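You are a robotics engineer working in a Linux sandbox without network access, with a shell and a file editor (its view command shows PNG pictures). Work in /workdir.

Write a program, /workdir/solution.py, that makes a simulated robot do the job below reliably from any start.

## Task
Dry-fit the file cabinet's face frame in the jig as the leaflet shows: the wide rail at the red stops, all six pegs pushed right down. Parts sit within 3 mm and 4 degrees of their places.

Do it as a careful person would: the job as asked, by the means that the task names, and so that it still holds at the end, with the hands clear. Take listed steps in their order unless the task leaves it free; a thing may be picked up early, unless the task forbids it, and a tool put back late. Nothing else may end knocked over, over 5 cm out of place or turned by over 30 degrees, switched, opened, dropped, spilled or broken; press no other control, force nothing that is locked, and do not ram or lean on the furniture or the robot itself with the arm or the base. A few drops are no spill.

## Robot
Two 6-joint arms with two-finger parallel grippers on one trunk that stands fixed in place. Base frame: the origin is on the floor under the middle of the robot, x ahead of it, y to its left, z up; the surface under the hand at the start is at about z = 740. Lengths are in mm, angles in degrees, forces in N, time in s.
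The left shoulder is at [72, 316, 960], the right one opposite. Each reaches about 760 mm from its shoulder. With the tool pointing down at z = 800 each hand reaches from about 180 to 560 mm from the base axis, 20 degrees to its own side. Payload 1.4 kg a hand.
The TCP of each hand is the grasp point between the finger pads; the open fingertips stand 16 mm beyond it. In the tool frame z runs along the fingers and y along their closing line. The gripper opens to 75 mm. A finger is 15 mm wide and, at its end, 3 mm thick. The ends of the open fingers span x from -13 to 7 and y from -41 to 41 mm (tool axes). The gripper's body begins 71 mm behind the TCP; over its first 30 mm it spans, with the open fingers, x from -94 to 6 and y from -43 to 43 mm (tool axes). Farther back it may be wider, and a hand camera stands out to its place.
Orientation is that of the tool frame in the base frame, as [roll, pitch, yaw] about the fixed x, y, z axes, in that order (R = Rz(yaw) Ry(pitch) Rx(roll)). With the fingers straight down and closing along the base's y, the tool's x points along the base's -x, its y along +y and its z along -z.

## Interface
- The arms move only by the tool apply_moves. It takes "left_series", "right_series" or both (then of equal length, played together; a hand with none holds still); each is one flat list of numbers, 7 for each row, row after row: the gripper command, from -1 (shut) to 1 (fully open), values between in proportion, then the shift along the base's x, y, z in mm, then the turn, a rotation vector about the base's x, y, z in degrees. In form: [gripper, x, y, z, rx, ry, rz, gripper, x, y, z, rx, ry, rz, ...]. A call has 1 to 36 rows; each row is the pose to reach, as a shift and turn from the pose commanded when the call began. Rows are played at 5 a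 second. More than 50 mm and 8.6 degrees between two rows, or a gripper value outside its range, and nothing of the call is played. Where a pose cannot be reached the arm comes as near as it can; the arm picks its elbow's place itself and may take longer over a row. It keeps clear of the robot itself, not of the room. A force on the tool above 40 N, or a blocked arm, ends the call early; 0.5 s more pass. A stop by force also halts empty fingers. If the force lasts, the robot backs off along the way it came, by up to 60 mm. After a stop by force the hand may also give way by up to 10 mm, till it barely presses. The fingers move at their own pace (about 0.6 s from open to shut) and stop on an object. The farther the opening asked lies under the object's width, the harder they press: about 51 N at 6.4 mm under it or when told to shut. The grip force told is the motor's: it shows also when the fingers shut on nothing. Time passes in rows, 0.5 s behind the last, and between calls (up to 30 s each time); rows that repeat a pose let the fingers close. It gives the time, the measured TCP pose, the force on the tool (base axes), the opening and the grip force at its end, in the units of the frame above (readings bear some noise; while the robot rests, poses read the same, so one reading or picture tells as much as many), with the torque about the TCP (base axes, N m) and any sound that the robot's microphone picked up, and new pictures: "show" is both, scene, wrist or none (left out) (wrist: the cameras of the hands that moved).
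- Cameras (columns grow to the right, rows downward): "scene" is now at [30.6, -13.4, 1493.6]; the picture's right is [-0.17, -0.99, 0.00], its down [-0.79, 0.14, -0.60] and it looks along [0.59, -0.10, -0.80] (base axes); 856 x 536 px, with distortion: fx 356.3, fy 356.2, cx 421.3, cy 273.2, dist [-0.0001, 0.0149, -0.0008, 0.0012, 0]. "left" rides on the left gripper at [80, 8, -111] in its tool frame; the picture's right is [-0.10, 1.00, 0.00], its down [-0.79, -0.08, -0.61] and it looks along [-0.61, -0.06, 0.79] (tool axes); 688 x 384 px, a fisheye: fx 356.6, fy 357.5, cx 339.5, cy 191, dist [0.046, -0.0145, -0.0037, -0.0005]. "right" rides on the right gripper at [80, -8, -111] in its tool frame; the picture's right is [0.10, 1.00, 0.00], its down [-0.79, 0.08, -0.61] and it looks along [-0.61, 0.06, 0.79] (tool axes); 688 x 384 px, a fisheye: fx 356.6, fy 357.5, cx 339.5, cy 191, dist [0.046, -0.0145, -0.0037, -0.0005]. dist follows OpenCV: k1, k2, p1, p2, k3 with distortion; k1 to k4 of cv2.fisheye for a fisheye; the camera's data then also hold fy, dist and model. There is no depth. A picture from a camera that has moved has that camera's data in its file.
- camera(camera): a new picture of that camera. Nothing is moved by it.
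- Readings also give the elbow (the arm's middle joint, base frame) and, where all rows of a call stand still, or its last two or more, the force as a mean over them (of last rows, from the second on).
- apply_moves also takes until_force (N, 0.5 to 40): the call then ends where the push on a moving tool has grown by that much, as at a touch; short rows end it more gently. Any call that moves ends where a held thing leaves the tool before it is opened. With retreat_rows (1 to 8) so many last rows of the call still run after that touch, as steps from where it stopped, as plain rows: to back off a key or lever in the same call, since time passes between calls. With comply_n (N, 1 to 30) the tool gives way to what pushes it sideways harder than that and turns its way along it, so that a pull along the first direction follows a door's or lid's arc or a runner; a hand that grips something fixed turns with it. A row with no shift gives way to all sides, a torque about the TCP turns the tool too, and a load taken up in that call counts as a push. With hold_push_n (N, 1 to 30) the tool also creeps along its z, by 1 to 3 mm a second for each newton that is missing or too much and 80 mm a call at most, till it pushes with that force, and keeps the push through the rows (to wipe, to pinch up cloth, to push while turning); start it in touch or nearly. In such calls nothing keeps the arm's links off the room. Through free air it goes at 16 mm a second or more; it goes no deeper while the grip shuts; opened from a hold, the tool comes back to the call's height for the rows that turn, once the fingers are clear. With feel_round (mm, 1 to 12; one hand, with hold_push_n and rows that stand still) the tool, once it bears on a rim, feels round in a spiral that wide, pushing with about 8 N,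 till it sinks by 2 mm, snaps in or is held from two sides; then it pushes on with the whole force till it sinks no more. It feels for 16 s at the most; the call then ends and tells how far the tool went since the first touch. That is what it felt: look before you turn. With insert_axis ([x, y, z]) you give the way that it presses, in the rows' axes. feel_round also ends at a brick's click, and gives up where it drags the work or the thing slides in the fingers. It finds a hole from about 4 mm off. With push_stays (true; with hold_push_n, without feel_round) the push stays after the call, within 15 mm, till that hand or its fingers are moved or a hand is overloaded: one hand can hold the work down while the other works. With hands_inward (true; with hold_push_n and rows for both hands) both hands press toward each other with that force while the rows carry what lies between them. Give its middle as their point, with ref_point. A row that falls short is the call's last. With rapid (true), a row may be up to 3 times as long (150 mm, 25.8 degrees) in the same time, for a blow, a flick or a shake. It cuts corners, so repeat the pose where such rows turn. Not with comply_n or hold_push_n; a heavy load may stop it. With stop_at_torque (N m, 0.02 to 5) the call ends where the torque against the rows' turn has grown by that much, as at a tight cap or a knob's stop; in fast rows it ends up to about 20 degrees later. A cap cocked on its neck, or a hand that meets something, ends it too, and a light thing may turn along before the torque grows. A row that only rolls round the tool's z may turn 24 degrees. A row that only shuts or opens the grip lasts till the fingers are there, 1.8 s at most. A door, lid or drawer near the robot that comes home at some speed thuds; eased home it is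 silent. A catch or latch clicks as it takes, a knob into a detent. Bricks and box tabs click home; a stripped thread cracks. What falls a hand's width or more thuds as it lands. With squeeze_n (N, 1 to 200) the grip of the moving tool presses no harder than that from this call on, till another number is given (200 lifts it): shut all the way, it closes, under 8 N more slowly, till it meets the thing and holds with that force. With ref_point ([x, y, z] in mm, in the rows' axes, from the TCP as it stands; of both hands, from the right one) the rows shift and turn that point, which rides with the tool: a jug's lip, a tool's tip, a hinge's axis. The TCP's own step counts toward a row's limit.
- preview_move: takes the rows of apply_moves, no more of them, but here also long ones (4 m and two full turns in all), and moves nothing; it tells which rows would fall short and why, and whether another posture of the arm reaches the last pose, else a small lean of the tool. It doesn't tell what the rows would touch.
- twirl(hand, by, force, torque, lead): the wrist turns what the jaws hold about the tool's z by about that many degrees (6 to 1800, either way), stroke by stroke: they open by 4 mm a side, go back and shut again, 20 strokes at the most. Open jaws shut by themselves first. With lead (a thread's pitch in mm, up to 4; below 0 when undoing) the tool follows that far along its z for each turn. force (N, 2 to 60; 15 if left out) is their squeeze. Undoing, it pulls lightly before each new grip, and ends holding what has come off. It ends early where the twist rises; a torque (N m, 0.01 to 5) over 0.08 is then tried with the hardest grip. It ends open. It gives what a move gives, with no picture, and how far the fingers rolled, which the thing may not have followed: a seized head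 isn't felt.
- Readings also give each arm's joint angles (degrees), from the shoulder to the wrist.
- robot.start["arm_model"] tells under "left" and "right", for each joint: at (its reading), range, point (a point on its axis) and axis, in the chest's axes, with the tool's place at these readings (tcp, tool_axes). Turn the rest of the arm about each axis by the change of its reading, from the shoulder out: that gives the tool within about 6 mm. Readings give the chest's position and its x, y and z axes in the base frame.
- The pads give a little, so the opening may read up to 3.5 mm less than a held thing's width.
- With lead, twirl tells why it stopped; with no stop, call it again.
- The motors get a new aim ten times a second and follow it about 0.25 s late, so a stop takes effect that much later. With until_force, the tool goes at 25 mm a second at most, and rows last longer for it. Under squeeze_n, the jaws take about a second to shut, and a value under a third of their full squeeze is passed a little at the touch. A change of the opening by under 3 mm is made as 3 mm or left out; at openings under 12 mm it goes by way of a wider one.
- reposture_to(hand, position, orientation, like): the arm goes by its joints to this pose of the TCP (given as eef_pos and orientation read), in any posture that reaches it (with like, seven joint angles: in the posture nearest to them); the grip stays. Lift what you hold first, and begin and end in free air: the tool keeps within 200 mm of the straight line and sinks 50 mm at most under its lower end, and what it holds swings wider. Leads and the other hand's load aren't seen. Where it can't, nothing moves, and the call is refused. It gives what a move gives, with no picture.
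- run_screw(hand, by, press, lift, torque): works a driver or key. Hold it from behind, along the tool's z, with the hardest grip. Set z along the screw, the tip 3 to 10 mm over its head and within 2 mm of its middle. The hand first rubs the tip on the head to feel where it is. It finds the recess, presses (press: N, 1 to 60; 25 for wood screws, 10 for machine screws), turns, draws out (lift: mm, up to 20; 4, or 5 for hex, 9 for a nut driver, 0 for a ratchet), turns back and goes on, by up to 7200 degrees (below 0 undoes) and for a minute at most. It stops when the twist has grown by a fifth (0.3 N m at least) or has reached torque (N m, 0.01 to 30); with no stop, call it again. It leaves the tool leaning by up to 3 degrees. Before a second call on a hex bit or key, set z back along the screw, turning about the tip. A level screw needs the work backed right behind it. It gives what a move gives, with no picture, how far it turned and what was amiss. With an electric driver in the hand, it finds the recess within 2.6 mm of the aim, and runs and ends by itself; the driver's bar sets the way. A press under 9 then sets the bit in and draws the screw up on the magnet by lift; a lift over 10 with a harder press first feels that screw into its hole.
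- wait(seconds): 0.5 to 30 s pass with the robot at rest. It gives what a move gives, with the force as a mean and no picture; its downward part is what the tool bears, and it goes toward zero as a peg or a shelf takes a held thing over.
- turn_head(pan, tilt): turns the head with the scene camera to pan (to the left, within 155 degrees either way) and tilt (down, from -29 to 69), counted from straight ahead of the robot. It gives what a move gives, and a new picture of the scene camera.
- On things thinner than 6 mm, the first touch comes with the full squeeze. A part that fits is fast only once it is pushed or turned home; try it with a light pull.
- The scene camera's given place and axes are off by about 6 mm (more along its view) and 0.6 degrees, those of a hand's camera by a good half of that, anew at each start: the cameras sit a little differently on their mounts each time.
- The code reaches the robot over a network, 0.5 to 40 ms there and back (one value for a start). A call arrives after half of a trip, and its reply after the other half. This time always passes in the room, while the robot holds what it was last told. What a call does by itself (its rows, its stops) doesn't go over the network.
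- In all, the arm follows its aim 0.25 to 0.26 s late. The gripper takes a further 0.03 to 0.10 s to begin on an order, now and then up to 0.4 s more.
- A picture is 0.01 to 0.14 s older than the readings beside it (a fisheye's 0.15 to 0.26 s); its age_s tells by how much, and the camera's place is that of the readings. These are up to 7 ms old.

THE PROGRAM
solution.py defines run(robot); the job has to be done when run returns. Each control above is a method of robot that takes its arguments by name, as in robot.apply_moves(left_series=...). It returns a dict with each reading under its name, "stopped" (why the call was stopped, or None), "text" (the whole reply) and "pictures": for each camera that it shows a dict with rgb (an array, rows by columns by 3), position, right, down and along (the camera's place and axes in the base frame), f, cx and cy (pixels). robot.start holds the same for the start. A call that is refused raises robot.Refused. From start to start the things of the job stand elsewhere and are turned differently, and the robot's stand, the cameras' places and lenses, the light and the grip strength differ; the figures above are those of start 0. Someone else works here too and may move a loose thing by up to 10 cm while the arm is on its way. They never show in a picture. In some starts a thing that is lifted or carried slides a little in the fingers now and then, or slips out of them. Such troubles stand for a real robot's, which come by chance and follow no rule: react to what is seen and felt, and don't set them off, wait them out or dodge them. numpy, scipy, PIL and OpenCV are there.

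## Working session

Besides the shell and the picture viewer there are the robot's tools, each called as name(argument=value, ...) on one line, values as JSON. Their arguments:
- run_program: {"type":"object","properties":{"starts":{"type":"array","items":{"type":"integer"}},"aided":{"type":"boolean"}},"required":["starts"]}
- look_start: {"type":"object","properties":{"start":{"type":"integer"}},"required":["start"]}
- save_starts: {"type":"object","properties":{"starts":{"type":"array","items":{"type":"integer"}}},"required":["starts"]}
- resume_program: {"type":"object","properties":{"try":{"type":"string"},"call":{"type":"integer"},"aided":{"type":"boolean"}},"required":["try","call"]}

Start 0 reads:
time_s: 0.0
left_eef_pos: [250.7, 597.5, 961.5]
left_orientation: [179.3, -0.1, -179.7]
left_ft_force: [-0.3, -1.0, 0.1]
left_moment: [0.02, -0.04, 0.02]
left_gripper_width: 75.0
left_grip_force: 0.0
left_joint angles: [-51.5, 23.4, 0.0, 80.5, 75.6, 90.6, -51.2]
left_elbow: [138.1, 397.9, 1202.1]
right_eef_pos: [299.6, -399.9, 999.3]
right_orientation: [-178.8, -0.5, 179.9]
right_ft_force: [0.2, 0.8, -0.8]
right_moment: [-0.01, -0.02, 0.02]
right_gripper_width: 75.0
right_grip_force: 0.0
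right_joint angles: [-18.7, 6.4, 0.0, 93.5, 80.1, 91.3, -18.6]
right_elbow: [107.0, -316.1, 1221.9]
chest position: [0.1, -0.1, 959.9]
chest axes: [[1.0, 0.0, 0.0], [0.0, 1.0, 0.0], [0.0, 0.0, 1.0]]
head pan, tilt: [-9.9, 52.9]
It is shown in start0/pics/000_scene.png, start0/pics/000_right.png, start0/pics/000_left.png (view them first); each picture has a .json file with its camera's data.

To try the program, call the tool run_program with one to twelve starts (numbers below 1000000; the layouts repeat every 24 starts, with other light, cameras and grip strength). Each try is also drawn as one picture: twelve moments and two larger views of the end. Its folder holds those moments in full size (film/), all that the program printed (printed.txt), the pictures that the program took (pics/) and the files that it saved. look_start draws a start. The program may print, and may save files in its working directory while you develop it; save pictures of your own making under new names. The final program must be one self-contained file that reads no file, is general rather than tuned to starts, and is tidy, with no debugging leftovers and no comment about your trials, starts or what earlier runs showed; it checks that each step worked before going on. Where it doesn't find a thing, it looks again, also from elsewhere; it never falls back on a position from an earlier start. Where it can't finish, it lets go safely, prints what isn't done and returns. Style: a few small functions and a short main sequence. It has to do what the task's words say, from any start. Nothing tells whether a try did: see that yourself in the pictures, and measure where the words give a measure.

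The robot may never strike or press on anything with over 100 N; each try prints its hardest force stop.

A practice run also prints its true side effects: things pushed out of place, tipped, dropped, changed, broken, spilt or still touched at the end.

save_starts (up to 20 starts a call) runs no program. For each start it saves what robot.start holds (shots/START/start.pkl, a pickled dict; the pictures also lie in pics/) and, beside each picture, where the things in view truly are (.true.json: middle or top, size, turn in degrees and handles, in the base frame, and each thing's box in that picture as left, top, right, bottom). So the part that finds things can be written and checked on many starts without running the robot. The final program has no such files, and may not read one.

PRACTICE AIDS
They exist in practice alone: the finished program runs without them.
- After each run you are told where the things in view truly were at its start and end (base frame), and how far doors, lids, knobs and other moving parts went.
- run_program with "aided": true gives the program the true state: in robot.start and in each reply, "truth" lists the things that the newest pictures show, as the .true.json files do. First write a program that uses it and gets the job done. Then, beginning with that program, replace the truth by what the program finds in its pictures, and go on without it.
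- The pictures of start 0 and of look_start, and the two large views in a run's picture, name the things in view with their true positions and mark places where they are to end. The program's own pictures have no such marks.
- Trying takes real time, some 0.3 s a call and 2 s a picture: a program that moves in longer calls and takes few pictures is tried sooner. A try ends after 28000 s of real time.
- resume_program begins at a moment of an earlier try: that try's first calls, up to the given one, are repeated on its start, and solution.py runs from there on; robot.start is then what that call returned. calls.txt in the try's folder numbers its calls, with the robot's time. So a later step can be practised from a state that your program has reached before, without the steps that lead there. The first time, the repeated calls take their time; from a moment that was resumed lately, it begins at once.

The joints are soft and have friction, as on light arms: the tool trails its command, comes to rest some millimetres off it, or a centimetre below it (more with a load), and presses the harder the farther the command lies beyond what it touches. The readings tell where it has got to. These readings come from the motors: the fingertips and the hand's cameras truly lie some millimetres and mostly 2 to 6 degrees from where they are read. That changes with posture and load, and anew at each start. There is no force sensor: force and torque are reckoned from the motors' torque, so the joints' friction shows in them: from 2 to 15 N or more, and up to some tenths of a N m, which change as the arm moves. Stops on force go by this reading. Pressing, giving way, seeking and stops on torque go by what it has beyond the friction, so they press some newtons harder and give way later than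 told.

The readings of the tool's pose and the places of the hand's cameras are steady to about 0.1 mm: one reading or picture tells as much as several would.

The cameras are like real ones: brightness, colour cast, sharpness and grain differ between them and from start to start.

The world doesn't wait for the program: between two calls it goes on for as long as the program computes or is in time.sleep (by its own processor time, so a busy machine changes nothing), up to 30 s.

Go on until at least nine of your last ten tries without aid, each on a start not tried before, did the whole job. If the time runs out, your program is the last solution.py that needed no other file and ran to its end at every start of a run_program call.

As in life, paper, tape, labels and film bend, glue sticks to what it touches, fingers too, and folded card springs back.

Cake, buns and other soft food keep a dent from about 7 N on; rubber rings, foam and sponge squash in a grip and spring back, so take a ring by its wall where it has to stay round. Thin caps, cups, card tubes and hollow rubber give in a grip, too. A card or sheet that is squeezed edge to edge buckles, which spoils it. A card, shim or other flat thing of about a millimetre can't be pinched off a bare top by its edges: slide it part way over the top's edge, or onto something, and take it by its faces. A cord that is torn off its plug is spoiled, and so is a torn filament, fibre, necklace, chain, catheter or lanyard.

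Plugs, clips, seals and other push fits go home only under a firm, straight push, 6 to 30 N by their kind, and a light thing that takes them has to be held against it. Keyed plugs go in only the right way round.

```bash
cd /workdir; ls -laR . | head -50; cat start0/pics/*.json; nproc; free -g; python3 -V; pip list 2>/dev/null
```

```text
.:
total 16
drwxr-xr-x  4 agent agent 4096 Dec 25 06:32 .
drwxr-xr-x 22 root  root  4096 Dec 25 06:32 ..
drwxr-xr-x  2 agent agent 4096 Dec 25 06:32 pics
drwxr-xr-x  3 agent agent 4096 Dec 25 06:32 start0

./pics:
total 8
drwxr-xr-x 2 agent agent 4096 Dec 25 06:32 .
drwxr-xr-x 4 agent agent 4096 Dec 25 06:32 ..

./start0:
total 12
drwxr-xr-x 3 agent agent 4096 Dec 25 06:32 .
drwxr-xr-x 4 agent agent 4096 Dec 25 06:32 ..
drwxr-xr-x 2 agent agent 4096 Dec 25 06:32 pics

./start0/pics:
total 1200
drwxr-xr-x 2 agent agent   4096 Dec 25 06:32 .
drwxr-xr-x 3 agent agent   4096 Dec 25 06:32 ..
-rw-r--r-- 1 agent agent    273 Jan  1  1970 000_left.json
-rw-r--r-- 1 agent agent 341727 Jan  1  1970 000_left.png
-rw-r--r-- 1 agent agent    275 Jan  1  1970 000_right.json
-rw-r--r-- 1 agent agent 361325 Jan  1  1970 000_right.png
-rw-r--r-- 1 agent agent    275 Jan  1  1970 000_scene.json
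-rw-r--r-- 1 agent agent 499347 Jan  1  1970 000_scene.png
{"position": [170.6, 603.9, 1072.6], "right": [0.0929, 0.9956, 0.0126], "down": [0.7891, -0.0813, 0.6089], "along": [0.6072, -0.0466, -0.7931], "f": 356.6, "cx": 339.5, "cy": 191.0, "fy": 357.5, "dist": [0.046, -0.0145, -0.0037, -0.0005], "model": "fisheye", "age_s": 0.19}{"position": [220.8, -404.7, 1111.1], "right": [-0.0949, 0.9952, -0.0202], "down": [0.7925, 0.0878, 0.6035], "along": [0.6025, 0.0413, -0.7971], "f": 356.6, "cx": 339.5, "cy": 191.0, "fy": 357.5, "dist": [0.046, -0.0145, -0.0037, -0.0005], "model": "fisheye", "age_s": 0.174}{"position": [30.6, -13.4, 1493.6], "right": [-0.1719, -0.9851, 0.0], "down": [-0.7856, 0.1371, -0.6034], "along": [0.5944, -0.1037, -0.7974], "f": 356.3, "cx": 421.3, "cy": 273.2, "fy": 356.2, "dist": [-0.0001, 0.0149, -0.0008, 0.0012, 0], "model": "radial", "age_s": 0.056}2
               total        used        free      shared  buff/cache   available
Mem:               3           0           3           0           0           3
Swap:              0           0           0
Python 3.13.15
```

View /workdir/start0/pics/000_scene.png

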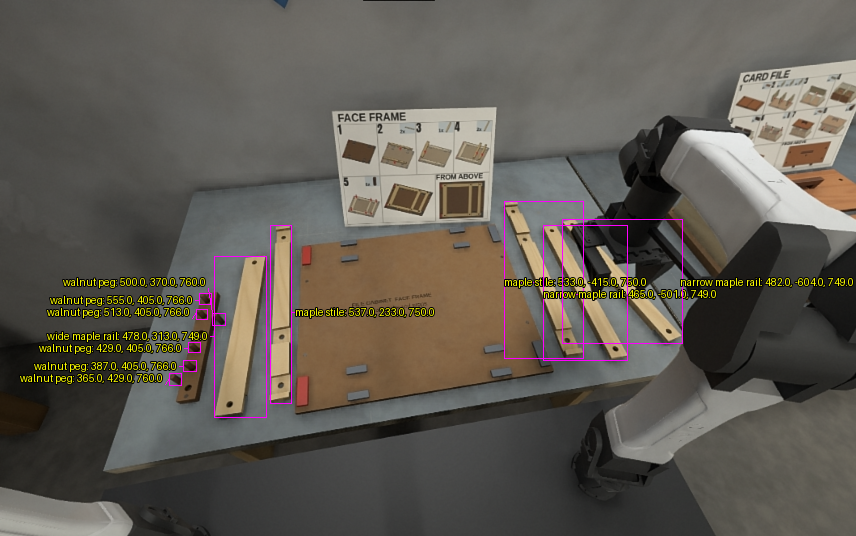

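View /workdir/start0/pics/000_right.png

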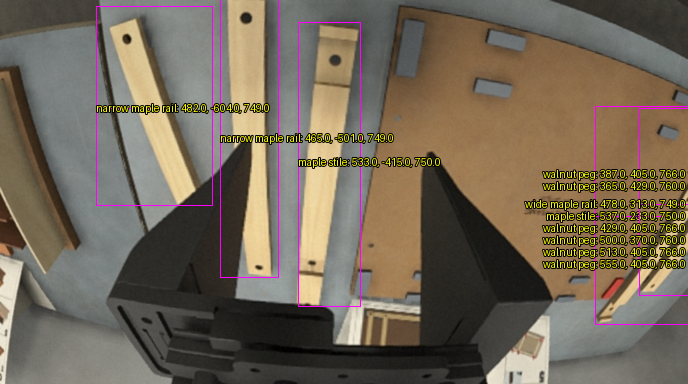

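View /workdir/start0/pics/000_left.png

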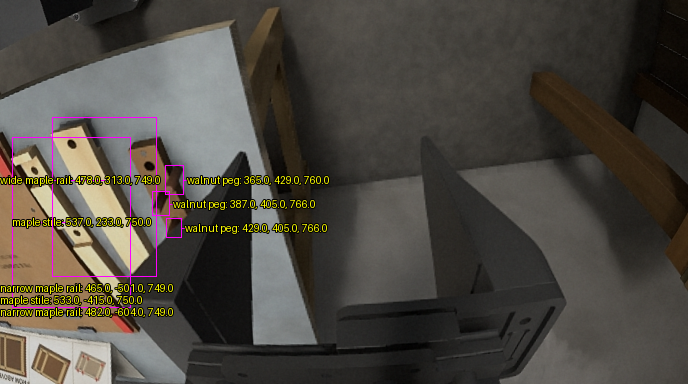

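save_starts(starts=[0,1,2,3,4,5,6,7,8,9,10,11])

```text
shots/0: start.pkl, pics/000_scene.true.json, pics/000_right.true.json, pics/000_left.true.json
shots/1: start.pkl, pics/000_scene.true.json, pics/000_right.true.json, pics/000_left.true.json
shots/2: start.pkl, pics/000_scene.true.json, pics/000_right.true.json, pics/000_left.true.json
shots/3: start.pkl, pics/000_scene.true.json, pics/000_right.true.json, pics/000_left.true.json
shots/4: start.pkl, pics/000_scene.true.json, pics/000_right.true.json, pics/000_left.true.json
shots/5: start.pkl, pics/000_scene.true.json, pics/000_right.true.json, pics/000_left.true.json
shots/6: start.pkl, pics/000_scene.true.json, pics/000_right.true.json, pics/000_left.true.json
shots/7: start.pkl, pics/000_scene.true.json, pics/000_right.true.json, pics/000_left.true.json
shots/8: start.pkl, pics/000_scene.true.json, pics/000_right.true.json, pics/000_left.true.json
shots/9: start.pkl, pics/000_scene.true.json, pics/000_right.true.json, pics/000_left.true.json
shots/10: start.pkl, pics/000_scene.true.json, pics/000_right.true.json, pics/000_left.true.json
shots/11: start.pkl, pics/000_scene.true.json, pics/000_right.true.json, pics/000_left.true.json
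```

look_start(start=1)

```text
time_s: 0.0
left_eef_pos: [157.5, 541.1, 1021.6]
left_orientation: [179.2, -0.5, -179.9]
left_ft_force: [-0.3, -0.2, -0.4]
left_moment: [-0.01, 0.02, -0.01]
left_gripper_width: 74.9
left_grip_force: 0.1
left_joint angles: [-59.1, 1.8, 0.0, 93.3, 84.4, 90.8, -59.0]
left_elbow: [75.2, 324.0, 1223.8]
right_eef_pos: [271.4, 36.3, 980.0]
right_orientation: [-180.0, 0.3, -179.7]
right_ft_force: [-0.2, 0.1, 0.9]
right_moment: [0.0, 0.0, 0.02]
right_gripper_width: 74.9
right_grip_force: 0.1
right_joint angles: [52.9, 35.6, 0.0, 57.8, 86.5, 90.3, 52.6]
right_elbow: [164.9, -161.7, 1174.9]
chest position: [-0.0, -0.0, 959.8]
chest axes: [[1.0, 0.0, 0.0], [0.0, 1.0, 0.0], [0.0, 0.0, 1.0]]
head pan, tilt: [4.0, 53.8]
pictures: runs/002_start1/pics/000_scene.png, runs/002_start1/pics/000_right.png, runs/002_start1/pics/000_left.png
```

```bash
cd /workdir; ls -R shots/0; cat shots/0/pics/000_scene.true.json; echo; python3 -c "
import pickle
d=pickle.load(open('shots/0/start.pkl','rb'))
for k,v in d.items():
    if k=='pictures':
        for c,p in v.items(): print(c,{a:(b if a!='rgb' else b.shape) for a,b in p.items()})
    else: print(k,repr(v))
"; python3 -c "import cv2,scipy,numpy;print(cv2.__version__,scipy.__version__,numpy.__version__)"; python3 -c "import matplotlib"
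```

```text
shots/0:
pics
start.pkl

shots/0/pics:
000_left.json
000_left.png
000_left.true.json
000_right.json
000_right.png
000_right.true.json
000_scene.json
000_scene.png
000_scene.true.json
{"time_s": 0.0, "things": [{"name": "maple stile", "centre": [537.0, 233.0, 750.0], "size": [490.0, 38.0, 19.0], "yaw": -177.0, "tilt": 0, "foot_top_z": [740.0, 759.0], "box": [270, 225, 291, 403]}, {"name": "maple stile", "centre": [533.0, -415.0, 750.0], "size": [490.0, 38.0, 19.0], "yaw": -2.0, "tilt": 0, "foot_top_z": [740.0, 759.0], "box": [504, 201, 583, 358]}, {"name": "wide maple rail", "centre": [478.0, 313.0, 749.0], "size": [50.0, 400.0, 19.0], "yaw": -91.0, "tilt": 0, "foot_top_z": [740.0, 759.0], "box": [214, 256, 266, 417]}, {"name": "narrow maple rail", "centre": [465.0, -501.0, 749.0], "size": [38.0, 400.0, 19.0], "yaw": -90.0, "tilt": 0, "foot_top_z": [740.0, 759.0], "box": [543, 225, 627, 360]}, {"name": "narrow maple rail", "centre": [482.0, -604.0, 749.0], "size": [38.0, 400.0, 19.0], "yaw": -78.0, "tilt": 0, "foot_top_z": [740.0, 759.0], "box": [562, 219, 682, 343]}, {"name": "walnut peg", "centre": [365.0, 429.0, 760.0], "size": [12.0, 12.0, 40.0], "yaw": 2.0, "tilt": 0, "foot_top_z": [740.0, 780.0], "box": [169, 373, 181, 385]}, {"name": "walnut peg", "centre": [387.0, 405.0, 766.0], "size": [12.0, 12.0, 40.0], "yaw": -90.0, "tilt": 0, "foot_top_z": [746.0, 786.0], "box": [183, 360, 196, 371]}, {"name": "walnut peg", "centre": [429.0, 405.0, 766.0], "size": [12.0, 12.0, 40.0], "yaw": -90.0, "tilt": 0, "foot_top_z": [746.0, 786.0], "box": [188, 342, 200, 352]}, {"name": "walnut peg", "centre": [500.0, 370.0, 760.0], "size": [12.0, 12.0, 40.0], "yaw": 24.0, "tilt": 0, "foot_top_z": [740.0, 780.0], "box": [212, 313, 225, 325]}, {"name": "walnut peg", "centre":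 [513.0, 405.0, 766.0], "size": [12.0, 12.0, 40.0], "yaw": -90.0, "tilt": 0, "foot_top_z": [746.0, 786.0], "box": [196, 309, 207, 319]}, {"name": "walnut peg", "centre": [555.0, 405.0, 766.0], "size": [12.0, 12.0, 40.0], "yaw": -90.0, "tilt": 0, "foot_top_z": [746.0, 786.0], "box": [199, 293, 211, 304]}]}
stopped None
text 'time_s: 0.0\nleft_eef_pos: [250.7, 597.5, 961.5]\nleft_orientation: [179.3, -0.1, -179.7]\nleft_ft_force: [-0.3, -1.0, 0.1]\nleft_moment: [0.02, -0.04, 0.02]\nleft_gripper_width: 75.0\nleft_grip_force: 0.0\nleft_joint angles: [-51.5, 23.4, 0.0, 80.5, 75.6, 90.6, -51.2]\nleft_elbow: [138.1, 397.9, 1202.1]\nright_eef_pos: [299.6, -399.9, 999.3]\nright_orientation: [-178.8, -0.5, 179.9]\nright_ft_force: [0.2, 0.8, -0.8]\nright_moment: [-0.01, -0.02, 0.02]\nright_gripper_width: 75.0\nright_grip_force: 0.0\nright_joint angles: [-18.7, 6.4, 0.0, 93.5, 80.1, 91.3, -18.6]\nright_elbow: [107.0, -316.1, 1221.9]\nchest position: [0.1, -0.1, 959.9]\nchest axes: [[1.0, 0.0, 0.0], [0.0, 1.0, 0.0], [0.0, 0.0, 1.0]]\nhead pan, tilt: [-9.9, 52.9]'
time_s 0.0
left_eef_pos [250.7, 597.5, 961.5]
left_orientation [179.3, -0.1, -179.7]
left_ft_force [-0.3, -1.0, 0.1]
left_moment [0.02, -0.04, 0.02]
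left_gripper_width 75.0
left_grip_force 0.0
left_joint angles [-51.5, 23.4, 0.0, 80.5, 75.6, 90.6, -51.2]
left_elbow [138.1, 397.9, 1202.1]
right_eef_pos [299.6, -399.9, 999.3]
right_orientation [-178.8, -0.5, 179.9]
right_ft_force [0.2, 0.8, -0.8]
right_moment [-0.01, -0.02, 0.02]
right_gripper_width 75.0
right_grip_force 0.0
right_joint angles [-18.7, 6.4, 0.0, 93.5, 80.1, 91.3, -18.6]
right_elbow [107.0, -316.1, 1221.9]
chest position [0.1, -0.1, 959.9]
chest axes [[1.0, 0.0, 0.0], [0.0, 1.0, 0.0], [0.0, 0.0, 1.0]]
head pan, tilt [-9.9, 52.9]
scene {'position': array([  30.6,  -13.4, 1493.6]), 'right': array([-0.1719, -0.9851,  0.    ]), 'down': array([-0.7856,  0.1371, -0.6034]), 'along': array([ 0.5944, -0.1037, -0.7974]), 'f': 356.3, 'cx': 421.3, 'cy': 273.2, 'fy': 356.2, 'dist': array([-0.0001,  0.0149, -0.0008,  0.0012,  0.    ]), 'model': 'radial', 'age_s': 0.056, 'rgb': (536, 856, 3)}
right {'position': array([ 220.8, -404.7, 1111.1]), 'right': array([-0.0949,  0.9952, -0.0202]), 'down': array([0.7925, 0.0878, 0.6035]), 'along': array([ 0.6025,  0.0413, -0.7971]), 'f': 356.6, 'cx': 339.5, 'cy': 191.0, 'fy': 357.5, 'dist': array([ 0.046 , -0.0145, -0.0037, -0.0005]), 'model': 'fisheye', 'age_s': 0.174, 'rgb': (384, 688, 3)}
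left {'position': array([ 170.6,  603.9, 1072.6]), 'right': array([0.0929, 0.9956, 0.0126]), 'down': array([ 0.7891, -0.0813,  0.6089]), 'along': array([ 0.6072, -0.0466, -0.7931]), 'f': 356.6, 'cx': 339.5, 'cy': 191.0, 'fy': 357.5, 'dist': array([ 0.046 , -0.0145, -0.0037, -0.0005]), 'model': 'fisheye', 'age_s': 0.19, 'rgb': (384, 688, 3)}
arm_model {'left': {'at': [-51.52, 23.39, 0.0, 80.54, 75.6, 90.55, -51.25], 'range': [[-148.0, 173.0], [-88.0, 118.0], [0.0, 0.0], [2.0, 175.0], [-88.0, 88.0], [2.0, 178.0], [-118.0, 118.0]], 'point': [[60.0, 300.0, -40.9], [72.5, 315.6, 0.0], [72.5, 315.6, 0.0], [137.7, 397.7, 242.3], [294.6, 595.2, 241.6], [319.6, 626.6, 167.9], [294.9, 596.1, 132.3]], 'axis': [[0.0, 0.0, -1.0], [-0.7829, 0.6222, 0.0], [0.0, 0.0, 0.0], [-0.7829, 0.6222, 0.0], [-0.7829, 0.6222, 0.0], [0.6222, 0.7828, 0.0081], [0.0025, -0.0124, 0.9999]], 'slides': [False, False, False, False, False, False, False], 'tcp': [250.6, 597.5, 1.4], 'tool_axes': [[-1.0, -0.0049, 0.0024], [-0.0049, 0.9999, 0.0124], [-0.0025, 0.0124, -0.9999]]}, 'right': {'at': [-18.7, 6.41, 0.0, 93.52, 80.13, 91.32, -18.57], 'range': [[-148.0, 173.0], [-88.0, 118.0], [0.0, 0.0], [2.0, 175.0], [-88.0, 88.0], [2.0, 178.0], [-118.0, 118.0]], 'point': [[60.0, -300.0, -40.9], [79.0, -306.4, 0.0], [79.0, -306.4, 0.0], [106.9, -315.8, 262.4], [345.2, -396.5, 279.2], [382.6, -409.2, 205.1], [344.9, -397.3, 169.9]], 'axis': [[0.0, 0.0, 1.0], [0.3206, 0.9472, 0.0], [0.0, 0.0, 0.0], [0.3206, 0.9472, 0.0], [0.3206, 0.9472, 0.0], [-0.9472, 0.3206, 0.0012], [-0.0085, -0.0215, -0.9997]], 'slides': [False, False, False, False, False, False, False], 'tcp': [299.7, -400.0, 39.3], 'tool_axes': [[-1.0, 0.0024, 0.0084], [0.0022, 0.9998, -0.0215], [-0.0085, -0.0215, -0.9997]]}}
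4.12.0 1.16.1 2.3.5Traceback (most recent call last):
  File "<string>", line 1, in <module>
    import matplotlib
ModuleNotFoundError: No module named 'matplotlib'
```

View /workdir/runs/002_start1/pics/000_scene.png

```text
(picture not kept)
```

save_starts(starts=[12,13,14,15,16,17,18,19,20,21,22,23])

```text
shots/12: start.pkl, pics/000_scene.true.json, pics/000_right.true.json, pics/000_left.true.json
shots/13: start.pkl, pics/000_scene.true.json, pics/000_right.true.json, pics/000_left.true.json
shots/14: start.pkl, pics/000_scene.true.json, pics/000_right.true.json, pics/000_left.true.json
shots/15: start.pkl, pics/000_scene.true.json, pics/000_right.true.json, pics/000_left.true.json
shots/16: start.pkl, pics/000_scene.true.json, pics/000_right.true.json, pics/000_left.true.json
shots/17: start.pkl, pics/000_scene.true.json, pics/000_right.true.json, pics/000_left.true.json
shots/18: start.pkl, pics/000_scene.true.json, pics/000_right.true.json, pics/000_left.true.json
shots/19: start.pkl, pics/000_scene.true.json, pics/000_right.true.json, pics/000_left.true.json
shots/20: start.pkl, pics/000_scene.true.json, pics/000_right.true.json, pics/000_left.true.json
shots/21: start.pkl, pics/000_scene.true.json, pics/000_right.true.json, pics/000_left.true.json
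shots/22: start.pkl, pics/000_scene.true.json, pics/000_right.true.json, pics/000_left.true.json
shots/23: start.pkl, pics/000_scene.true.json, pics/000_right.true.json, pics/000_left.true.json
```

```bash
cd /workdir; mkdir -p dev v; cat > dev/mont.py <<'E'
import pickle,cv2,numpy as np,json
for g in range(4):
    ims=[]
    for s in range(g*6,g*6+6):
        d=pickle.load(open(f'shots/{s}/start.pkl','rb'))
        im=d['pictures']['scene']['rgb'][:,:,::-1].copy()
        cv2.putText(im,str(s),(10,30),0,1,(0,255,0),2)
        ims.append(im)
    cv2.imwrite(f'v/m{g}.png',np.vstack([np.hstack(ims[i:i+2]) for i in (0,2,4)]))
for s in range(24):
    d=pickle.load(open(f'shots/{s}/start.pkl','rb'))
    T={}
    for c in ('scene','left','right'):
        for t in json.load(open(f'shots/{s}/pics/000_{c}.true.json'))['things']:
            T[(t['name'],tuple(t['centre']))]=t
    print(s,d['left_eef_pos'],d['right_eef_pos'],d['head pan, tilt'],d['pictures']['scene']['position'], d['chest position'])
    for (n,c),t in T.items():
        if 'peg' not in n: print('   ',n,c,t['size'],t['yaw'],t['tilt'])
    print('    pegs',[(tuple(int(x) for x in c),int(t['tilt'])) for (n,c),t in T.items() if 'peg' in n])
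E
python3 dev/mont.py
```

```text
0 [250.7, 597.5, 961.5] [299.6, -399.9, 999.3] [-9.9, 52.9] [  30.6  -13.4 1493.6] [0.1, -0.1, 959.9]
    maple stile (537.0, 233.0, 750.0) [490.0, 38.0, 19.0] -177.0 0
    maple stile (533.0, -415.0, 750.0) [490.0, 38.0, 19.0] -2.0 0
    wide maple rail (478.0, 313.0, 749.0) [50.0, 400.0, 19.0] -91.0 0
    narrow maple rail (465.0, -501.0, 749.0) [38.0, 400.0, 19.0] -90.0 0
    narrow maple rail (482.0, -604.0, 749.0) [38.0, 400.0, 19.0] -78.0 0
    pegs [((365, 429, 760), 0), ((387, 405, 766), 0), ((429, 405, 766), 0), ((500, 370, 760), 0), ((513, 405, 766), 0), ((555, 405, 766), 0)]
1 [157.5, 541.1, 1021.6] [271.4, 36.3, 980.0] [4.0, 53.8] [  30.6    5.4 1492.4] [-0.0, -0.0, 959.8]
    maple stile (454.0, 391.0, 750.0) [490.0, 38.0, 19.0] -2.0 0
    maple stile (568.0, -255.0, 750.0) [490.0, 38.0, 19.0] -2.0 0
    wide maple rail (387.0, 477.0, 749.0) [50.0, 400.0, 19.0] -87.0 0
    narrow maple rail (501.0, -372.0, 749.0) [38.0, 400.0, 19.0] -89.0 0
    narrow maple rail (418.0, -469.0, 749.0) [38.0, 400.0, 19.0] -99.0 0
    pegs [((202, 565, 760), 0), ((337, 555, 766), 0), ((379, 555, 766), 0), ((421, 555, 766), 0), ((463, 555, 766), 0), ((505, 555, 766), 0)]
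2 [186.4, 626.9, 960.3] [314.3, -349.6, 954.8] [8.5, 65.1] [  16.3    9.4 1478.6] [-0.1, -0.0, 960.0]
    maple stile (445.0, 345.0, 750.0) [490.0, 38.0, 19.0] 0.0 0
    maple stile (432.0, -300.0, 750.0) [490.0, 38.0, 19.0] -2.0 0
    wide maple rail (419.0, 416.0, 749.0) [50.0, 400.0, 19.0] -92.0 0
    narrow maple rail (462.0, -397.0, 749.0) [38.0, 400.0, 19.0] -89.0 0
    narrow maple rail (503.0, -486.0, 749.0) [38.0, 400.0, 19.0] -95.0 0
    pegs [((242, 565, 760), 0), ((324, 583, 760), 0), ((379, 505, 766), 0), ((419, 466, 746), 90), ((463, 505, 766), 0), ((505, 505, 766), 0)]
3 [318.4, 389.3, 960.2] [315.0, -356.3, 958.1] [-3.9, 64.6] [  17.6   -4.3 1479.2] [-0.1, -0.0, 960.1]
    maple stile (507.0, 292.0, 750.0) [490.0, 38.0, 19.0] 3.0 0
    maple stile (463.0, -356.0, 750.0) [490.0, 38.0, 19.0] 0.0 0
    wide maple rail (426.0, 378.0, 749.0) [50.0, 400.0, 19.0] -91.0 0
    narrow maple rail (369.0, -425.0, 749.0) [38.0, 400.0, 19.0] -93.0 0
    narrow maple rail (436.0, -540.0, 749.0) [38.0, 400.0, 19.0] -92.0 0
    pegs [((326, 512, 760), 0), ((287, 455, 766), 0), ((329, 455, 766), 0), ((371, 455, 766), 0), ((413, 455, 766), 0), ((455, 455, 766), 0)]
4 [155.4, 543.9, 1023.2] [268.0, 51.6, 959.4] [7.5, 58.2] [  25.1    9.4 1486.7] [-0.0, 0.1, 960.1]
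    maple stile (481.0, 400.0, 750.0) [490.0, 38.0, 19.0] 0.0 0
    maple stile (554.0, -267.0, 750.0) [490.0, 38.0, 19.0] -2.0 0
    wide maple rail (459.0, 479.0, 749.0) [50.0, 400.0, 19.0] -92.0 0
    narrow maple rail (480.0, -338.0, 749.0) [38.0, 400.0, 19.0] -92.0 0
    narrow maple rail (502.0, -449.0, 749.0) [38.0, 400.0, 19.0] -77.0 0
    pegs [((315, 639, 760), 0), ((514, 610, 760), 0), ((429, 555, 766), 0), ((471, 555, 766), 0), ((513, 555, 766), 0), ((555, 555, 766), 0)]
5 [213.3, 614.5, 960.5] [271.5, 30.1, 959.4] [-9.2, 59.2] [  23.7  -11.3 1485.5] [0.0, 0.1, 959.9]
    maple stile (403.0, 243.0, 750.0) [490.0, 38.0, 19.0] 3.0 0
    maple stile (384.0, -399.0, 750.0) [490.0, 38.0, 19.0] -2.0 0
    wide maple rail (453.0, 327.0, 749.0) [50.0, 400.0, 19.0] -92.0 0
    narrow maple rail (370.0, -468.0, 749.0) [38.0, 400.0, 19.0] -92.0 0
    narrow maple rail (413.0, -584.0, 749.0) [38.0, 400.0, 19.0] 85.0 0
    pegs [((176, 455, 760), 0), ((240, 472, 760), 0), ((329, 405, 766), 0), ((371, 405, 766), 0), ((413, 405, 766), 0), ((455, 405, 766), 0)]
6 [272.3, 287.5, 1005.8] [316.9, -348.3, 958.8] [-0.8, 64.9] [ 1.7200e+01 -9.0000e-01  1.4788e+03] [-0.0, -0.1, 960.0]
    maple stile (438.0, 349.0, 750.0) [490.0, 38.0, 19.0] 2.0 0
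    maple stile (422.0, -314.0, 750.0) [490.0, 38.0, 19.0] 179.0 0
    wide maple rail (369.0, 425.0, 749.0) [50.0, 400.0, 19.0] -89.0 0
    narrow maple rail (407.0, -407.0, 749.0) [38.0, 400.0, 19.0] -81.0 0
    narrow maple rail (394.0, -525.0, 749.0) [38.0, 400.0, 19.0] -94.0 0
    pegs [((334, 596, 760), 0), ((287, 505, 766), 0), ((329, 505, 766), 0), ((371, 505, 766), 0), ((521, 505, 760), 0), ((455, 505, 766), 0)]
7 [158.3, 542.2, 996.9] [315.9, -349.6, 957.1] [0.8, 65.5] [1.6400e+01 8.0000e-01 1.4781e+03] [0.1, 0.0, 960.0]
    maple stile (431.0, 333.0, 750.0) [490.0, 38.0, 19.0] 1.0 0
    maple stile (448.0, -305.0, 750.0) [490.0, 38.0, 19.0] 1.0 0
    wide maple rail (414.0, 434.0, 749.0) [50.0, 400.0, 19.0] -89.0 0
    narrow maple rail (398.0, -384.0, 749.0) [38.0, 400.0, 19.0] -88.0 0
    narrow maple rail (381.0, -495.0, 749.0) [38.0, 400.0, 19.0] -105.0 0
    pegs [((268, 576, 760), 0), ((287, 505, 766), 0), ((329, 505, 766), 0), ((371, 505, 766), 0), ((413, 505, 766), 0), ((455, 505, 766), 0)]
8 [186.2, 626.2, 960.5] [314.0, -348.4, 953.9] [18.6, 66.6] [  11.9   19.5 1477. ] [-0.1, 0.1, 960.1]
    maple stile (460.0, 395.0, 750.0) [490.0, 38.0, 19.0] 0.0 0
    maple stile (500.0, -269.0, 750.0) [490.0, 38.0, 19.0] 2.0 0
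    wide maple rail (446.0, 462.0, 749.0) [50.0, 400.0, 19.0] -91.0 0
    narrow maple rail (453.0, -365.0, 749.0) [38.0, 400.0, 19.0] -92.0 0
    narrow maple rail (513.0, -438.0, 749.0) [38.0, 400.0, 19.0] -91.0 0
    thin back panel (455.0, -730.0, 791.0) [320.0, 6.0, 90.0] 0.0 0
    pegs [((251, 628, 760), 0), ((333, 583, 760), 0), ((379, 555, 766), 0), ((421, 555, 766), 0), ((491, 525, 760), 0), ((505, 555, 766), 0)]
9 [280.5, 272.8, 1001.3] [303.1, -388.4, 956.5] [-6.7, 62.7] [  19.8   -7.7 1481.3] [0.1, 0.0, 960.0]
    maple stile (490.0, 252.0, 750.0) [490.0, 38.0, 19.0] 1.0 0
    maple stile (433.0, -418.0, 750.0) [490.0, 38.0, 19.0] 0.0 0
    wide maple rail (430.0, 325.0, 749.0) [50.0, 400.0, 19.0] -90.0 0
    narrow maple rail (396.0, -480.0, 749.0) [38.0, 400.0, 19.0] -92.0 0
    narrow maple rail (488.0, -604.0, 749.0) [38.0, 400.0, 19.0] -100.0 0
    pegs [((347, 466, 760), 0), ((234, 391, 760), 0), ((379, 405, 766), 0), ((445, 375, 760), 0), ((463, 405, 766), 0), ((505, 405, 766), 0)]
10 [307.3, 248.5, 1031.3] [298.1, -397.7, 986.9] [-3.5, 61.2] [  22.    -4.1 1483. ] [0.2, 0.0, 960.0]
    maple stile (591.0, 246.0, 750.0) [490.0, 38.0, 19.0] 0.0 0
    maple stile (530.0, -399.0, 750.0) [490.0, 38.0, 19.0] -2.0 0
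    wide maple rail (488.0, 311.0, 749.0) [50.0, 400.0, 19.0] -89.0 0
    narrow maple rail (523.0, -489.0, 749.0) [38.0, 400.0, 19.0] -83.0 0
    narrow maple rail (576.0, -606.0, 749.0) [38.0, 400.0, 19.0] -87.0 0
    pegs [((410, 471, 760), 0), ((387, 405, 766), 0), ((429, 405, 766), 0), ((477, 377, 760), 0), ((513, 405, 766), 0), ((555, 405, 766), 0)]
11 [194.0, 623.5, 961.2] [313.9, -354.5, 955.9] [1.4, 62.1] [  20.9    1.7 1482. ] [-0.2, 0.0, 960.1]
    maple stile (587.0, 342.0, 750.0) [490.0, 38.0, 19.0] -3.0 0
    maple stile (486.0, -304.0, 750.0) [490.0, 38.0, 19.0] 4.0 0
    wide maple rail (544.0, 415.0, 749.0) [50.0, 400.0, 19.0] -90.0 0
    narrow maple rail (490.0, -379.0, 749.0) [38.0, 400.0, 19.0] -89.0 0
    narrow maple rail (474.0, -476.0, 749.0) [38.0, 400.0, 19.0] 79.0 0
    pegs [((280, 495, 760), 0), ((373, 533, 760), 0), ((429, 505, 766), 0), ((491, 473, 760), 0), ((513, 505, 766), 0), ((555, 505, 766), 0)]
12 [157.0, 546.5, 959.8] [315.6, -349.3, 956.0] [-3.2, 67.6] [  13.6   -3.3 1475.9] [-0.1, -0.1, 960.0]
    maple stile (437.0, 331.0, 750.0) [490.0, 38.0, 19.0] 1.0 0
    maple stile (459.0, -310.0, 750.0) [490.0, 38.0, 19.0] 0.0 0
    wide maple rail (376.0, 422.0, 749.0) [50.0, 400.0, 19.0] -88.0 0
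    narrow maple rail (376.0, -386.0, 749.0) [38.0, 400.0, 19.0] -93.0 0
    narrow maple rail (388.0, -492.0, 749.0) [38.0, 400.0, 19.0] -97.0 0
    pegs [((273, 554, 760), 0), ((250, 478, 760), 0), ((329, 505, 766), 0), ((371, 505, 766), 0), ((413, 505, 766), 0), ((455, 505, 766), 0)]
13 [188.6, 628.0, 960.3] [315.6, -347.2, 955.6] [1.6, 68.8] [  12.     1.6 1474.7] [0.1, 0.1, 960.1]
    maple stile (583.0, 431.0, 750.0) [490.0, 38.0, 19.0] -2.0 0
    maple stile (543.0, -205.0, 750.0) [490.0, 38.0, 19.0] -1.0 0
    wide maple rail (445.0, 524.0, 749.0) [50.0, 400.0, 19.0] -88.0 0
    narrow maple rail (506.0, -283.0, 749.0) [38.0, 400.0, 19.0] -87.0 0
    narrow maple rail (472.0, -374.0, 749.0) [38.0, 400.0, 19.0] -84.0 0
    thin back panel (505.0, -680.0, 791.0) [320.0, 6.0, 90.0] 0.0 0
    plywood partition (425.0, -740.0, 794.0) [18.0, 136.0, 97.0] -90.0 0
    pegs [((251, 665, 760), 0), ((387, 605, 766), 0), ((429, 605, 766), 0), ((471, 605, 766), 0), ((513, 605, 766), 0), ((555, 605, 766), 0)]
14 [199.0, 525.1, 1022.1] [272.4, 6.1, 960.1] [-4.4, 68.8] [  11.8   -4.4 1474.7] [-0.2, 0.1, 960.0]
    maple stile (513.0, 248.0, 750.0) [490.0, 38.0, 19.0] 3.0 0
    maple stile (509.0, -418.0, 750.0) [490.0, 38.0, 19.0] 1.0 0
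    wide maple rail (492.0, 334.0, 749.0) [50.0, 400.0, 19.0] -92.0 0
    narrow maple rail (516.0, -484.0, 749.0) [38.0, 400.0, 19.0] -91.0 0
    narrow maple rail (546.0, -577.0, 749.0) [38.0, 400.0, 19.0] -79.0 0
    pegs [((303, 493, 760), 0), ((513, 476, 760), 0), ((429, 405, 766), 0), ((471, 405, 766), 0), ((513, 405, 766), 0), ((555, 405, 766), 0)]
15 [184.3, 633.5, 959.8] [315.8, -348.1, 957.2] [8.8, 59.8] [  23.1   10.7 1484.8] [-0.1, 0.1, 959.9]
    maple stile (486.0, 384.0, 750.0) [490.0, 38.0, 19.0] 0.0 0
    maple stile (477.0, -251.0, 750.0) [490.0, 38.0, 19.0] 1.0 0
    wide maple rail (422.0, 462.0, 749.0) [50.0, 400.0, 19.0] -92.0 0
    narrow maple rail (415.0, -341.0, 749.0) [38.0, 400.0, 19.0] -97.0 0
    narrow maple rail (581.0, -432.0, 749.0) [38.0, 400.0, 19.0] -93.0 0
    thin back panel (455.0, -730.0, 791.0) [320.0, 6.0, 90.0] 0.0 0
    pegs [((236, 562, 760), 0), ((204, 627, 760), 0), ((379, 555, 766), 0), ((407, 528, 760), 0), ((458, 530, 760), 0), ((505, 555, 766), 0)]
16 [201.3, 518.3, 987.5] [299.7, -393.9, 977.3] [-2.9, 59.9] [  23.6   -3.5 1484.5] [0.0, -0.3, 960.2]
    maple stile (671.0, 225.0, 750.0) [490.0, 38.0, 19.0] 178.0 0
    maple stile (546.0, -407.0, 750.0) [490.0, 38.0, 19.0] 2.0 0
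    wide maple rail (446.0, 328.0, 749.0) [50.0, 400.0, 19.0] -95.0 0
    narrow maple rail (443.0, -507.0, 749.0) [38.0, 400.0, 19.0] -95.0 0
    narrow maple rail (502.0, -594.0, 749.0) [38.0, 400.0, 19.0] 88.0 0
    pegs [((289, 444, 760), 0), ((466, 461, 760), 0), ((429, 405, 766), 0), ((471, 405, 766), 0), ((513, 405, 766), 0), ((555, 405, 766), 0)]
17 [331.8, 422.6, 959.9] [268.9, 39.1, 960.2] [-8.8, 63.3] [  18.7  -10.  1480.7] [0.1, -0.0, 960.1]
    maple stile (436.0, 293.0, 750.0) [490.0, 38.0, 19.0] 1.0 0
    maple stile (460.0, -359.0, 750.0) [490.0, 38.0, 19.0] 1.0 0
    wide maple rail (437.0, 375.0, 749.0) [50.0, 400.0, 19.0] -92.0 0
    narrow maple rail (384.0, -433.0, 749.0) [38.0, 400.0, 19.0] -90.0 0
    narrow maple rail (418.0, -551.0, 749.0) [38.0, 400.0, 19.0] -83.0 0
    pegs [((160, 469, 760), 0), ((287, 455, 766), 0), ((329, 455, 766), 0), ((391, 429, 760), 0), ((413, 455, 766), 0), ((455, 455, 766), 0)]
18 [187.6, 628.4, 961.3] [315.9, -348.5, 959.3] [0.6, 54.7] [2.9800e+01 8.0000e-01 1.4913e+03] [-0.2, 0.2, 960.0]
    maple stile (482.0, 397.0, 750.0) [490.0, 38.0, 19.0] 0.0 0
    maple stile (529.0, -243.0, 750.0) [490.0, 38.0, 19.0] 3.0 0
    wide maple rail (439.0, 459.0, 749.0) [50.0, 400.0, 19.0] -90.0 0
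    narrow maple rail (540.0, -360.0, 749.0) [38.0, 400.0, 19.0] -92.0 0
    narrow maple rail (420.0, -439.0, 749.0) [38.0, 400.0, 19.0] -88.0 0
    thin back panel (455.0, -730.0, 791.0) [320.0, 6.0, 90.0] 0.0 0
    pegs [((275, 620, 760), 0), ((337, 555, 766), 0), ((379, 555, 766), 0), ((421, 555, 766), 0), ((456, 526, 760), 0), ((505, 555, 766), 0)]
19 [259.7, 371.2, 960.0] [315.7, -347.3, 981.4] [-2.8, 65.8] [  16.    -3.  1477.8] [0.1, -0.0, 960.0]
    maple stile (423.0, 292.0, 750.0) [490.0, 38.0, 19.0] 2.0 0
    maple stile (429.0, -342.0, 750.0) [490.0, 38.0, 19.0] 0.0 0
    wide maple rail (380.0, 375.0, 749.0) [50.0, 400.0, 19.0] -90.0 0
    narrow maple rail (386.0, -422.0, 749.0) [38.0, 400.0, 19.0] -90.0 0
    narrow maple rail (388.0, -525.0, 749.0) [38.0, 400.0, 19.0] 93.0 0
    pegs [((223, 516, 760), 0), ((287, 455, 766), 0), ((329, 455, 766), 0), ((371, 455, 766), 0), ((521, 429, 760), 0), ((455, 455, 766), 0)]
20 [185.2, 628.7, 960.9] [317.0, -350.0, 958.3] [7.1, 58.5] [  24.9    8.8 1486.4] [-0.1, 0.0, 959.9]
    maple stile (486.0, 388.0, 750.0) [490.0, 38.0, 19.0] -1.0 0
    maple stile (493.0, -260.0, 750.0) [490.0, 38.0, 19.0] -3.0 0
    wide maple rail (497.0, 478.0, 749.0) [50.0, 400.0, 19.0] -84.0 0
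    narrow maple rail (444.0, -335.0, 749.0) [38.0, 400.0, 19.0] -87.0 0
    narrow maple rail (499.0, -432.0, 749.0) [38.0, 400.0, 19.0] -90.0 0
    pegs [((431, 612, 760), 0), ((387, 555, 766), 0), ((429, 555, 766), 0), ((471, 555, 766), 0), ((513, 555, 766), 0), ((555, 555, 766), 0)]
21 [286.3, 274.8, 989.8] [305.9, -383.9, 957.0] [-0.3, 63.7] [ 1.8900e+01 -3.0000e-01  1.4802e+03] [-0.1, 0.0, 959.9]
    maple stile (498.0, 234.0, 750.0) [490.0, 38.0, 19.0] -2.0 0
    maple stile (453.0, -407.0, 750.0) [490.0, 38.0, 19.0] -1.0 0
    wide maple rail (540.0, 321.0, 749.0) [50.0, 400.0, 19.0] -86.0 0
    narrow maple rail (437.0, -476.0, 749.0) [38.0, 400.0, 19.0] -90.0 0
    narrow maple rail (521.0, -581.0, 749.0) [38.0, 400.0, 19.0] -97.0 0
    pegs [((333, 465, 760), 0), ((294, 492, 760), 0), ((379, 405, 766), 0), ((421, 405, 766), 0), ((463, 405, 766), 0), ((505, 405, 766), 0)]
22 [179.3, 534.7, 961.1] [307.5, -370.3, 956.6] [-4.2, 63.1] [  19.5   -4.8 1480.9] [-0.1, 0.1, 960.0]
    maple stile (519.0, 289.0, 750.0) [490.0, 38.0, 19.0] -2.0 0
    maple stile (517.0, -344.0, 750.0) [490.0, 38.0, 19.0] 1.0 0
    wide maple rail (486.0, 364.0, 749.0) [50.0, 400.0, 19.0] -91.0 0
    narrow maple rail (479.0, -424.0, 749.0) [38.0, 400.0, 19.0] -91.0 0
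    narrow maple rail (543.0, -484.0, 749.0) [38.0, 400.0, 19.0] 91.0 0
    pegs [((272, 470, 760), 0), ((387, 455, 766), 0), ((429, 455, 766), 0), ((471, 455, 766), 0), ((531, 423, 760), 0), ((555, 455, 766), 0)]
23 [338.7, 322.5, 960.2] [306.3, -377.8, 958.4] [-9.2, 67.2] [  13.5   -9.7 1476.3] [0.1, 0.1, 960.2]
    maple stile (435.0, 235.0, 750.0) [490.0, 38.0, 19.0] 0.0 0
    maple stile (446.0, -404.0, 750.0) [490.0, 38.0, 19.0] -4.0 0
    wide maple rail (376.0, 316.0, 749.0) [50.0, 400.0, 19.0] -87.0 0
    narrow maple rail (404.0, -500.0, 749.0) [38.0, 400.0, 19.0] -90.0 0
    narrow maple rail (414.0, -591.0, 749.0) [38.0, 400.0, 19.0] -90.0 0
    pegs [((171, 428, 760), 0), ((287, 405, 766), 0), ((329, 405, 766), 0), ((371, 405, 766), 0), ((413, 405, 766), 0), ((455, 405, 766), 0)]
```

View /workdir/v/m0.png

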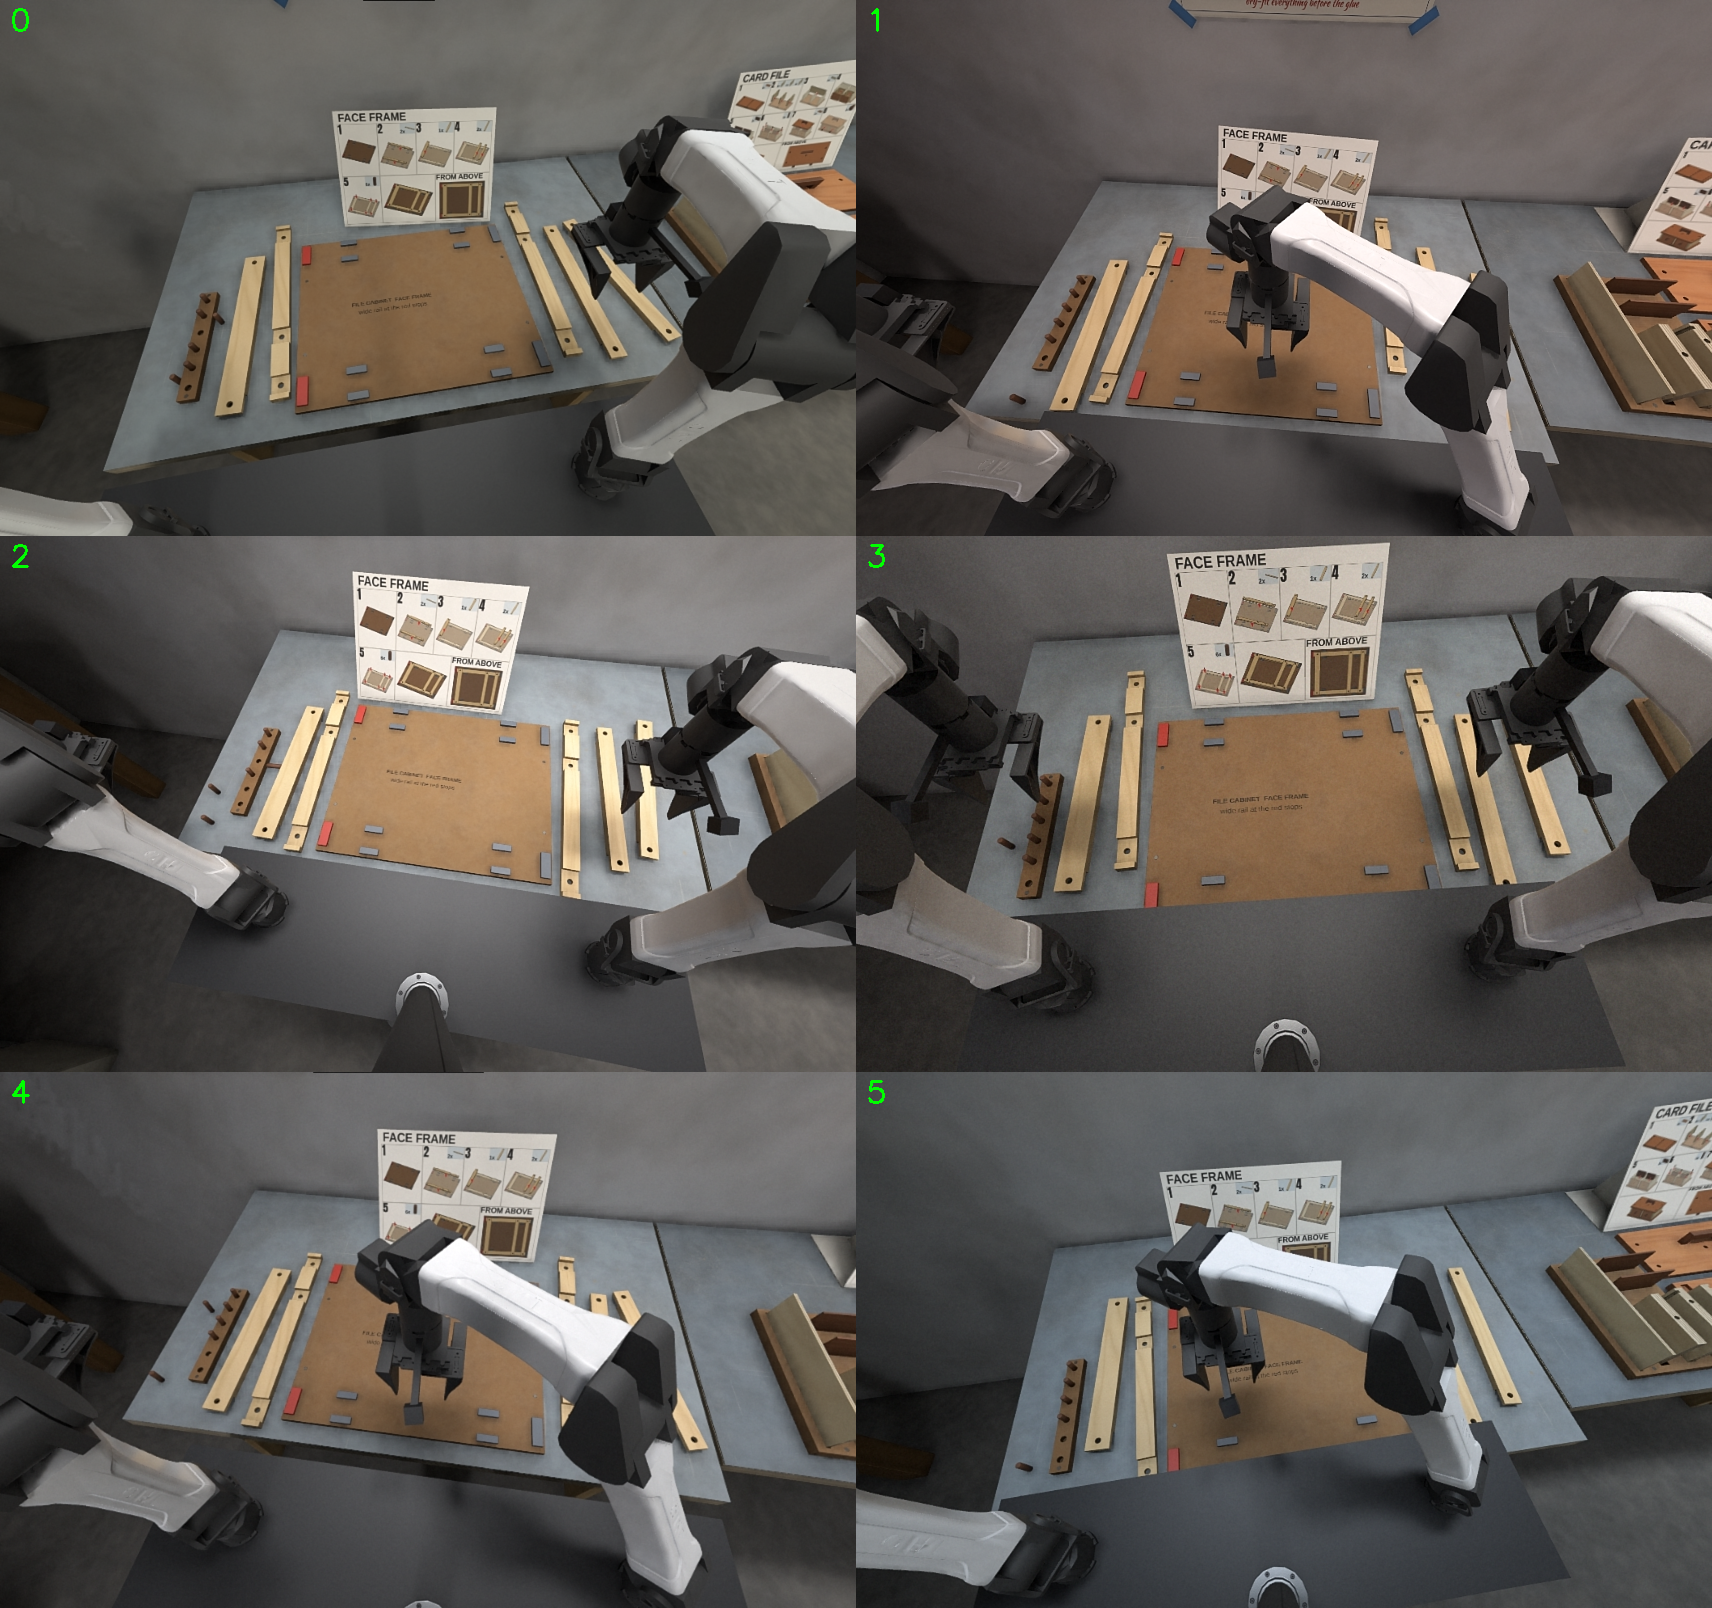

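```bash
cd /workdir; cat > dev/cam.py <<'E'
import numpy as np, cv2, pickle, json
def project(p, P):
    P=np.asarray(P,float)-p['position']
    x=P@p['right'];y=P@p['down'];z=P@p['along']
    d=p['dist']
    if p['model']=='fisheye':
        r=np.hypot(x,y)+1e-9; t=np.arctan2(r,z); t2=t*t
        s=t*(1+t2*(d[0]+t2*(d[1]+t2*(d[2]+t2*d[3]))))/r
        u,v=x*s,y*s
    else:
        x=x/z;y=y/z;r2=x*x+y*y
        k=1+r2*(d[0]+r2*(d[1]+r2*d[4]))
        u=x*k+2*d[2]*x*y+d[3]*(r2+2*x*x); v=y*k+d[2]*(r2+2*y*y)+2*d[3]*x*y
    return np.stack([p['f']*u+p['cx'],p['fy']*v+p['cy']],-1)
def ortho(p,z,x0=100,x1=950,y0=-800,y1=800,s=1.):
    xs=np.arange(x1,x0,-s); ys=np.arange(y1,y0,-s)
    X,Y=np.meshgrid(xs,ys,indexing='ij')
    uv=project(p,np.stack([X,Y,np.full_like(X,z)],-1)).astype(np.float32)
    return cv2.remap(p['rgb'],uv[...,0],uv[...,1],cv2.INTER_CUBIC)
def start(s): return pickle.load(open(f'/workdir/shots/{s}/start.pkl','rb'))
def save(n,im): cv2.imwrite('/workdir/v/'+n+'.png',im[:,:,::-1] if im.ndim==3 else im)
E
cd dev; python3 -c "
from cam import *
d=start(3);p=d['pictures']['scene']
save('leaf',cv2.resize(p['rgb'][0:180,300:545],None,fx=6,fy=6,interpolation=cv2.INTER_CUBIC))
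save('o0',ortho(start(0)['pictures']['scene'],755))
save('o2',ortho(start(2)['pictures']['scene'],755))
"
```

```text
(no output)
```

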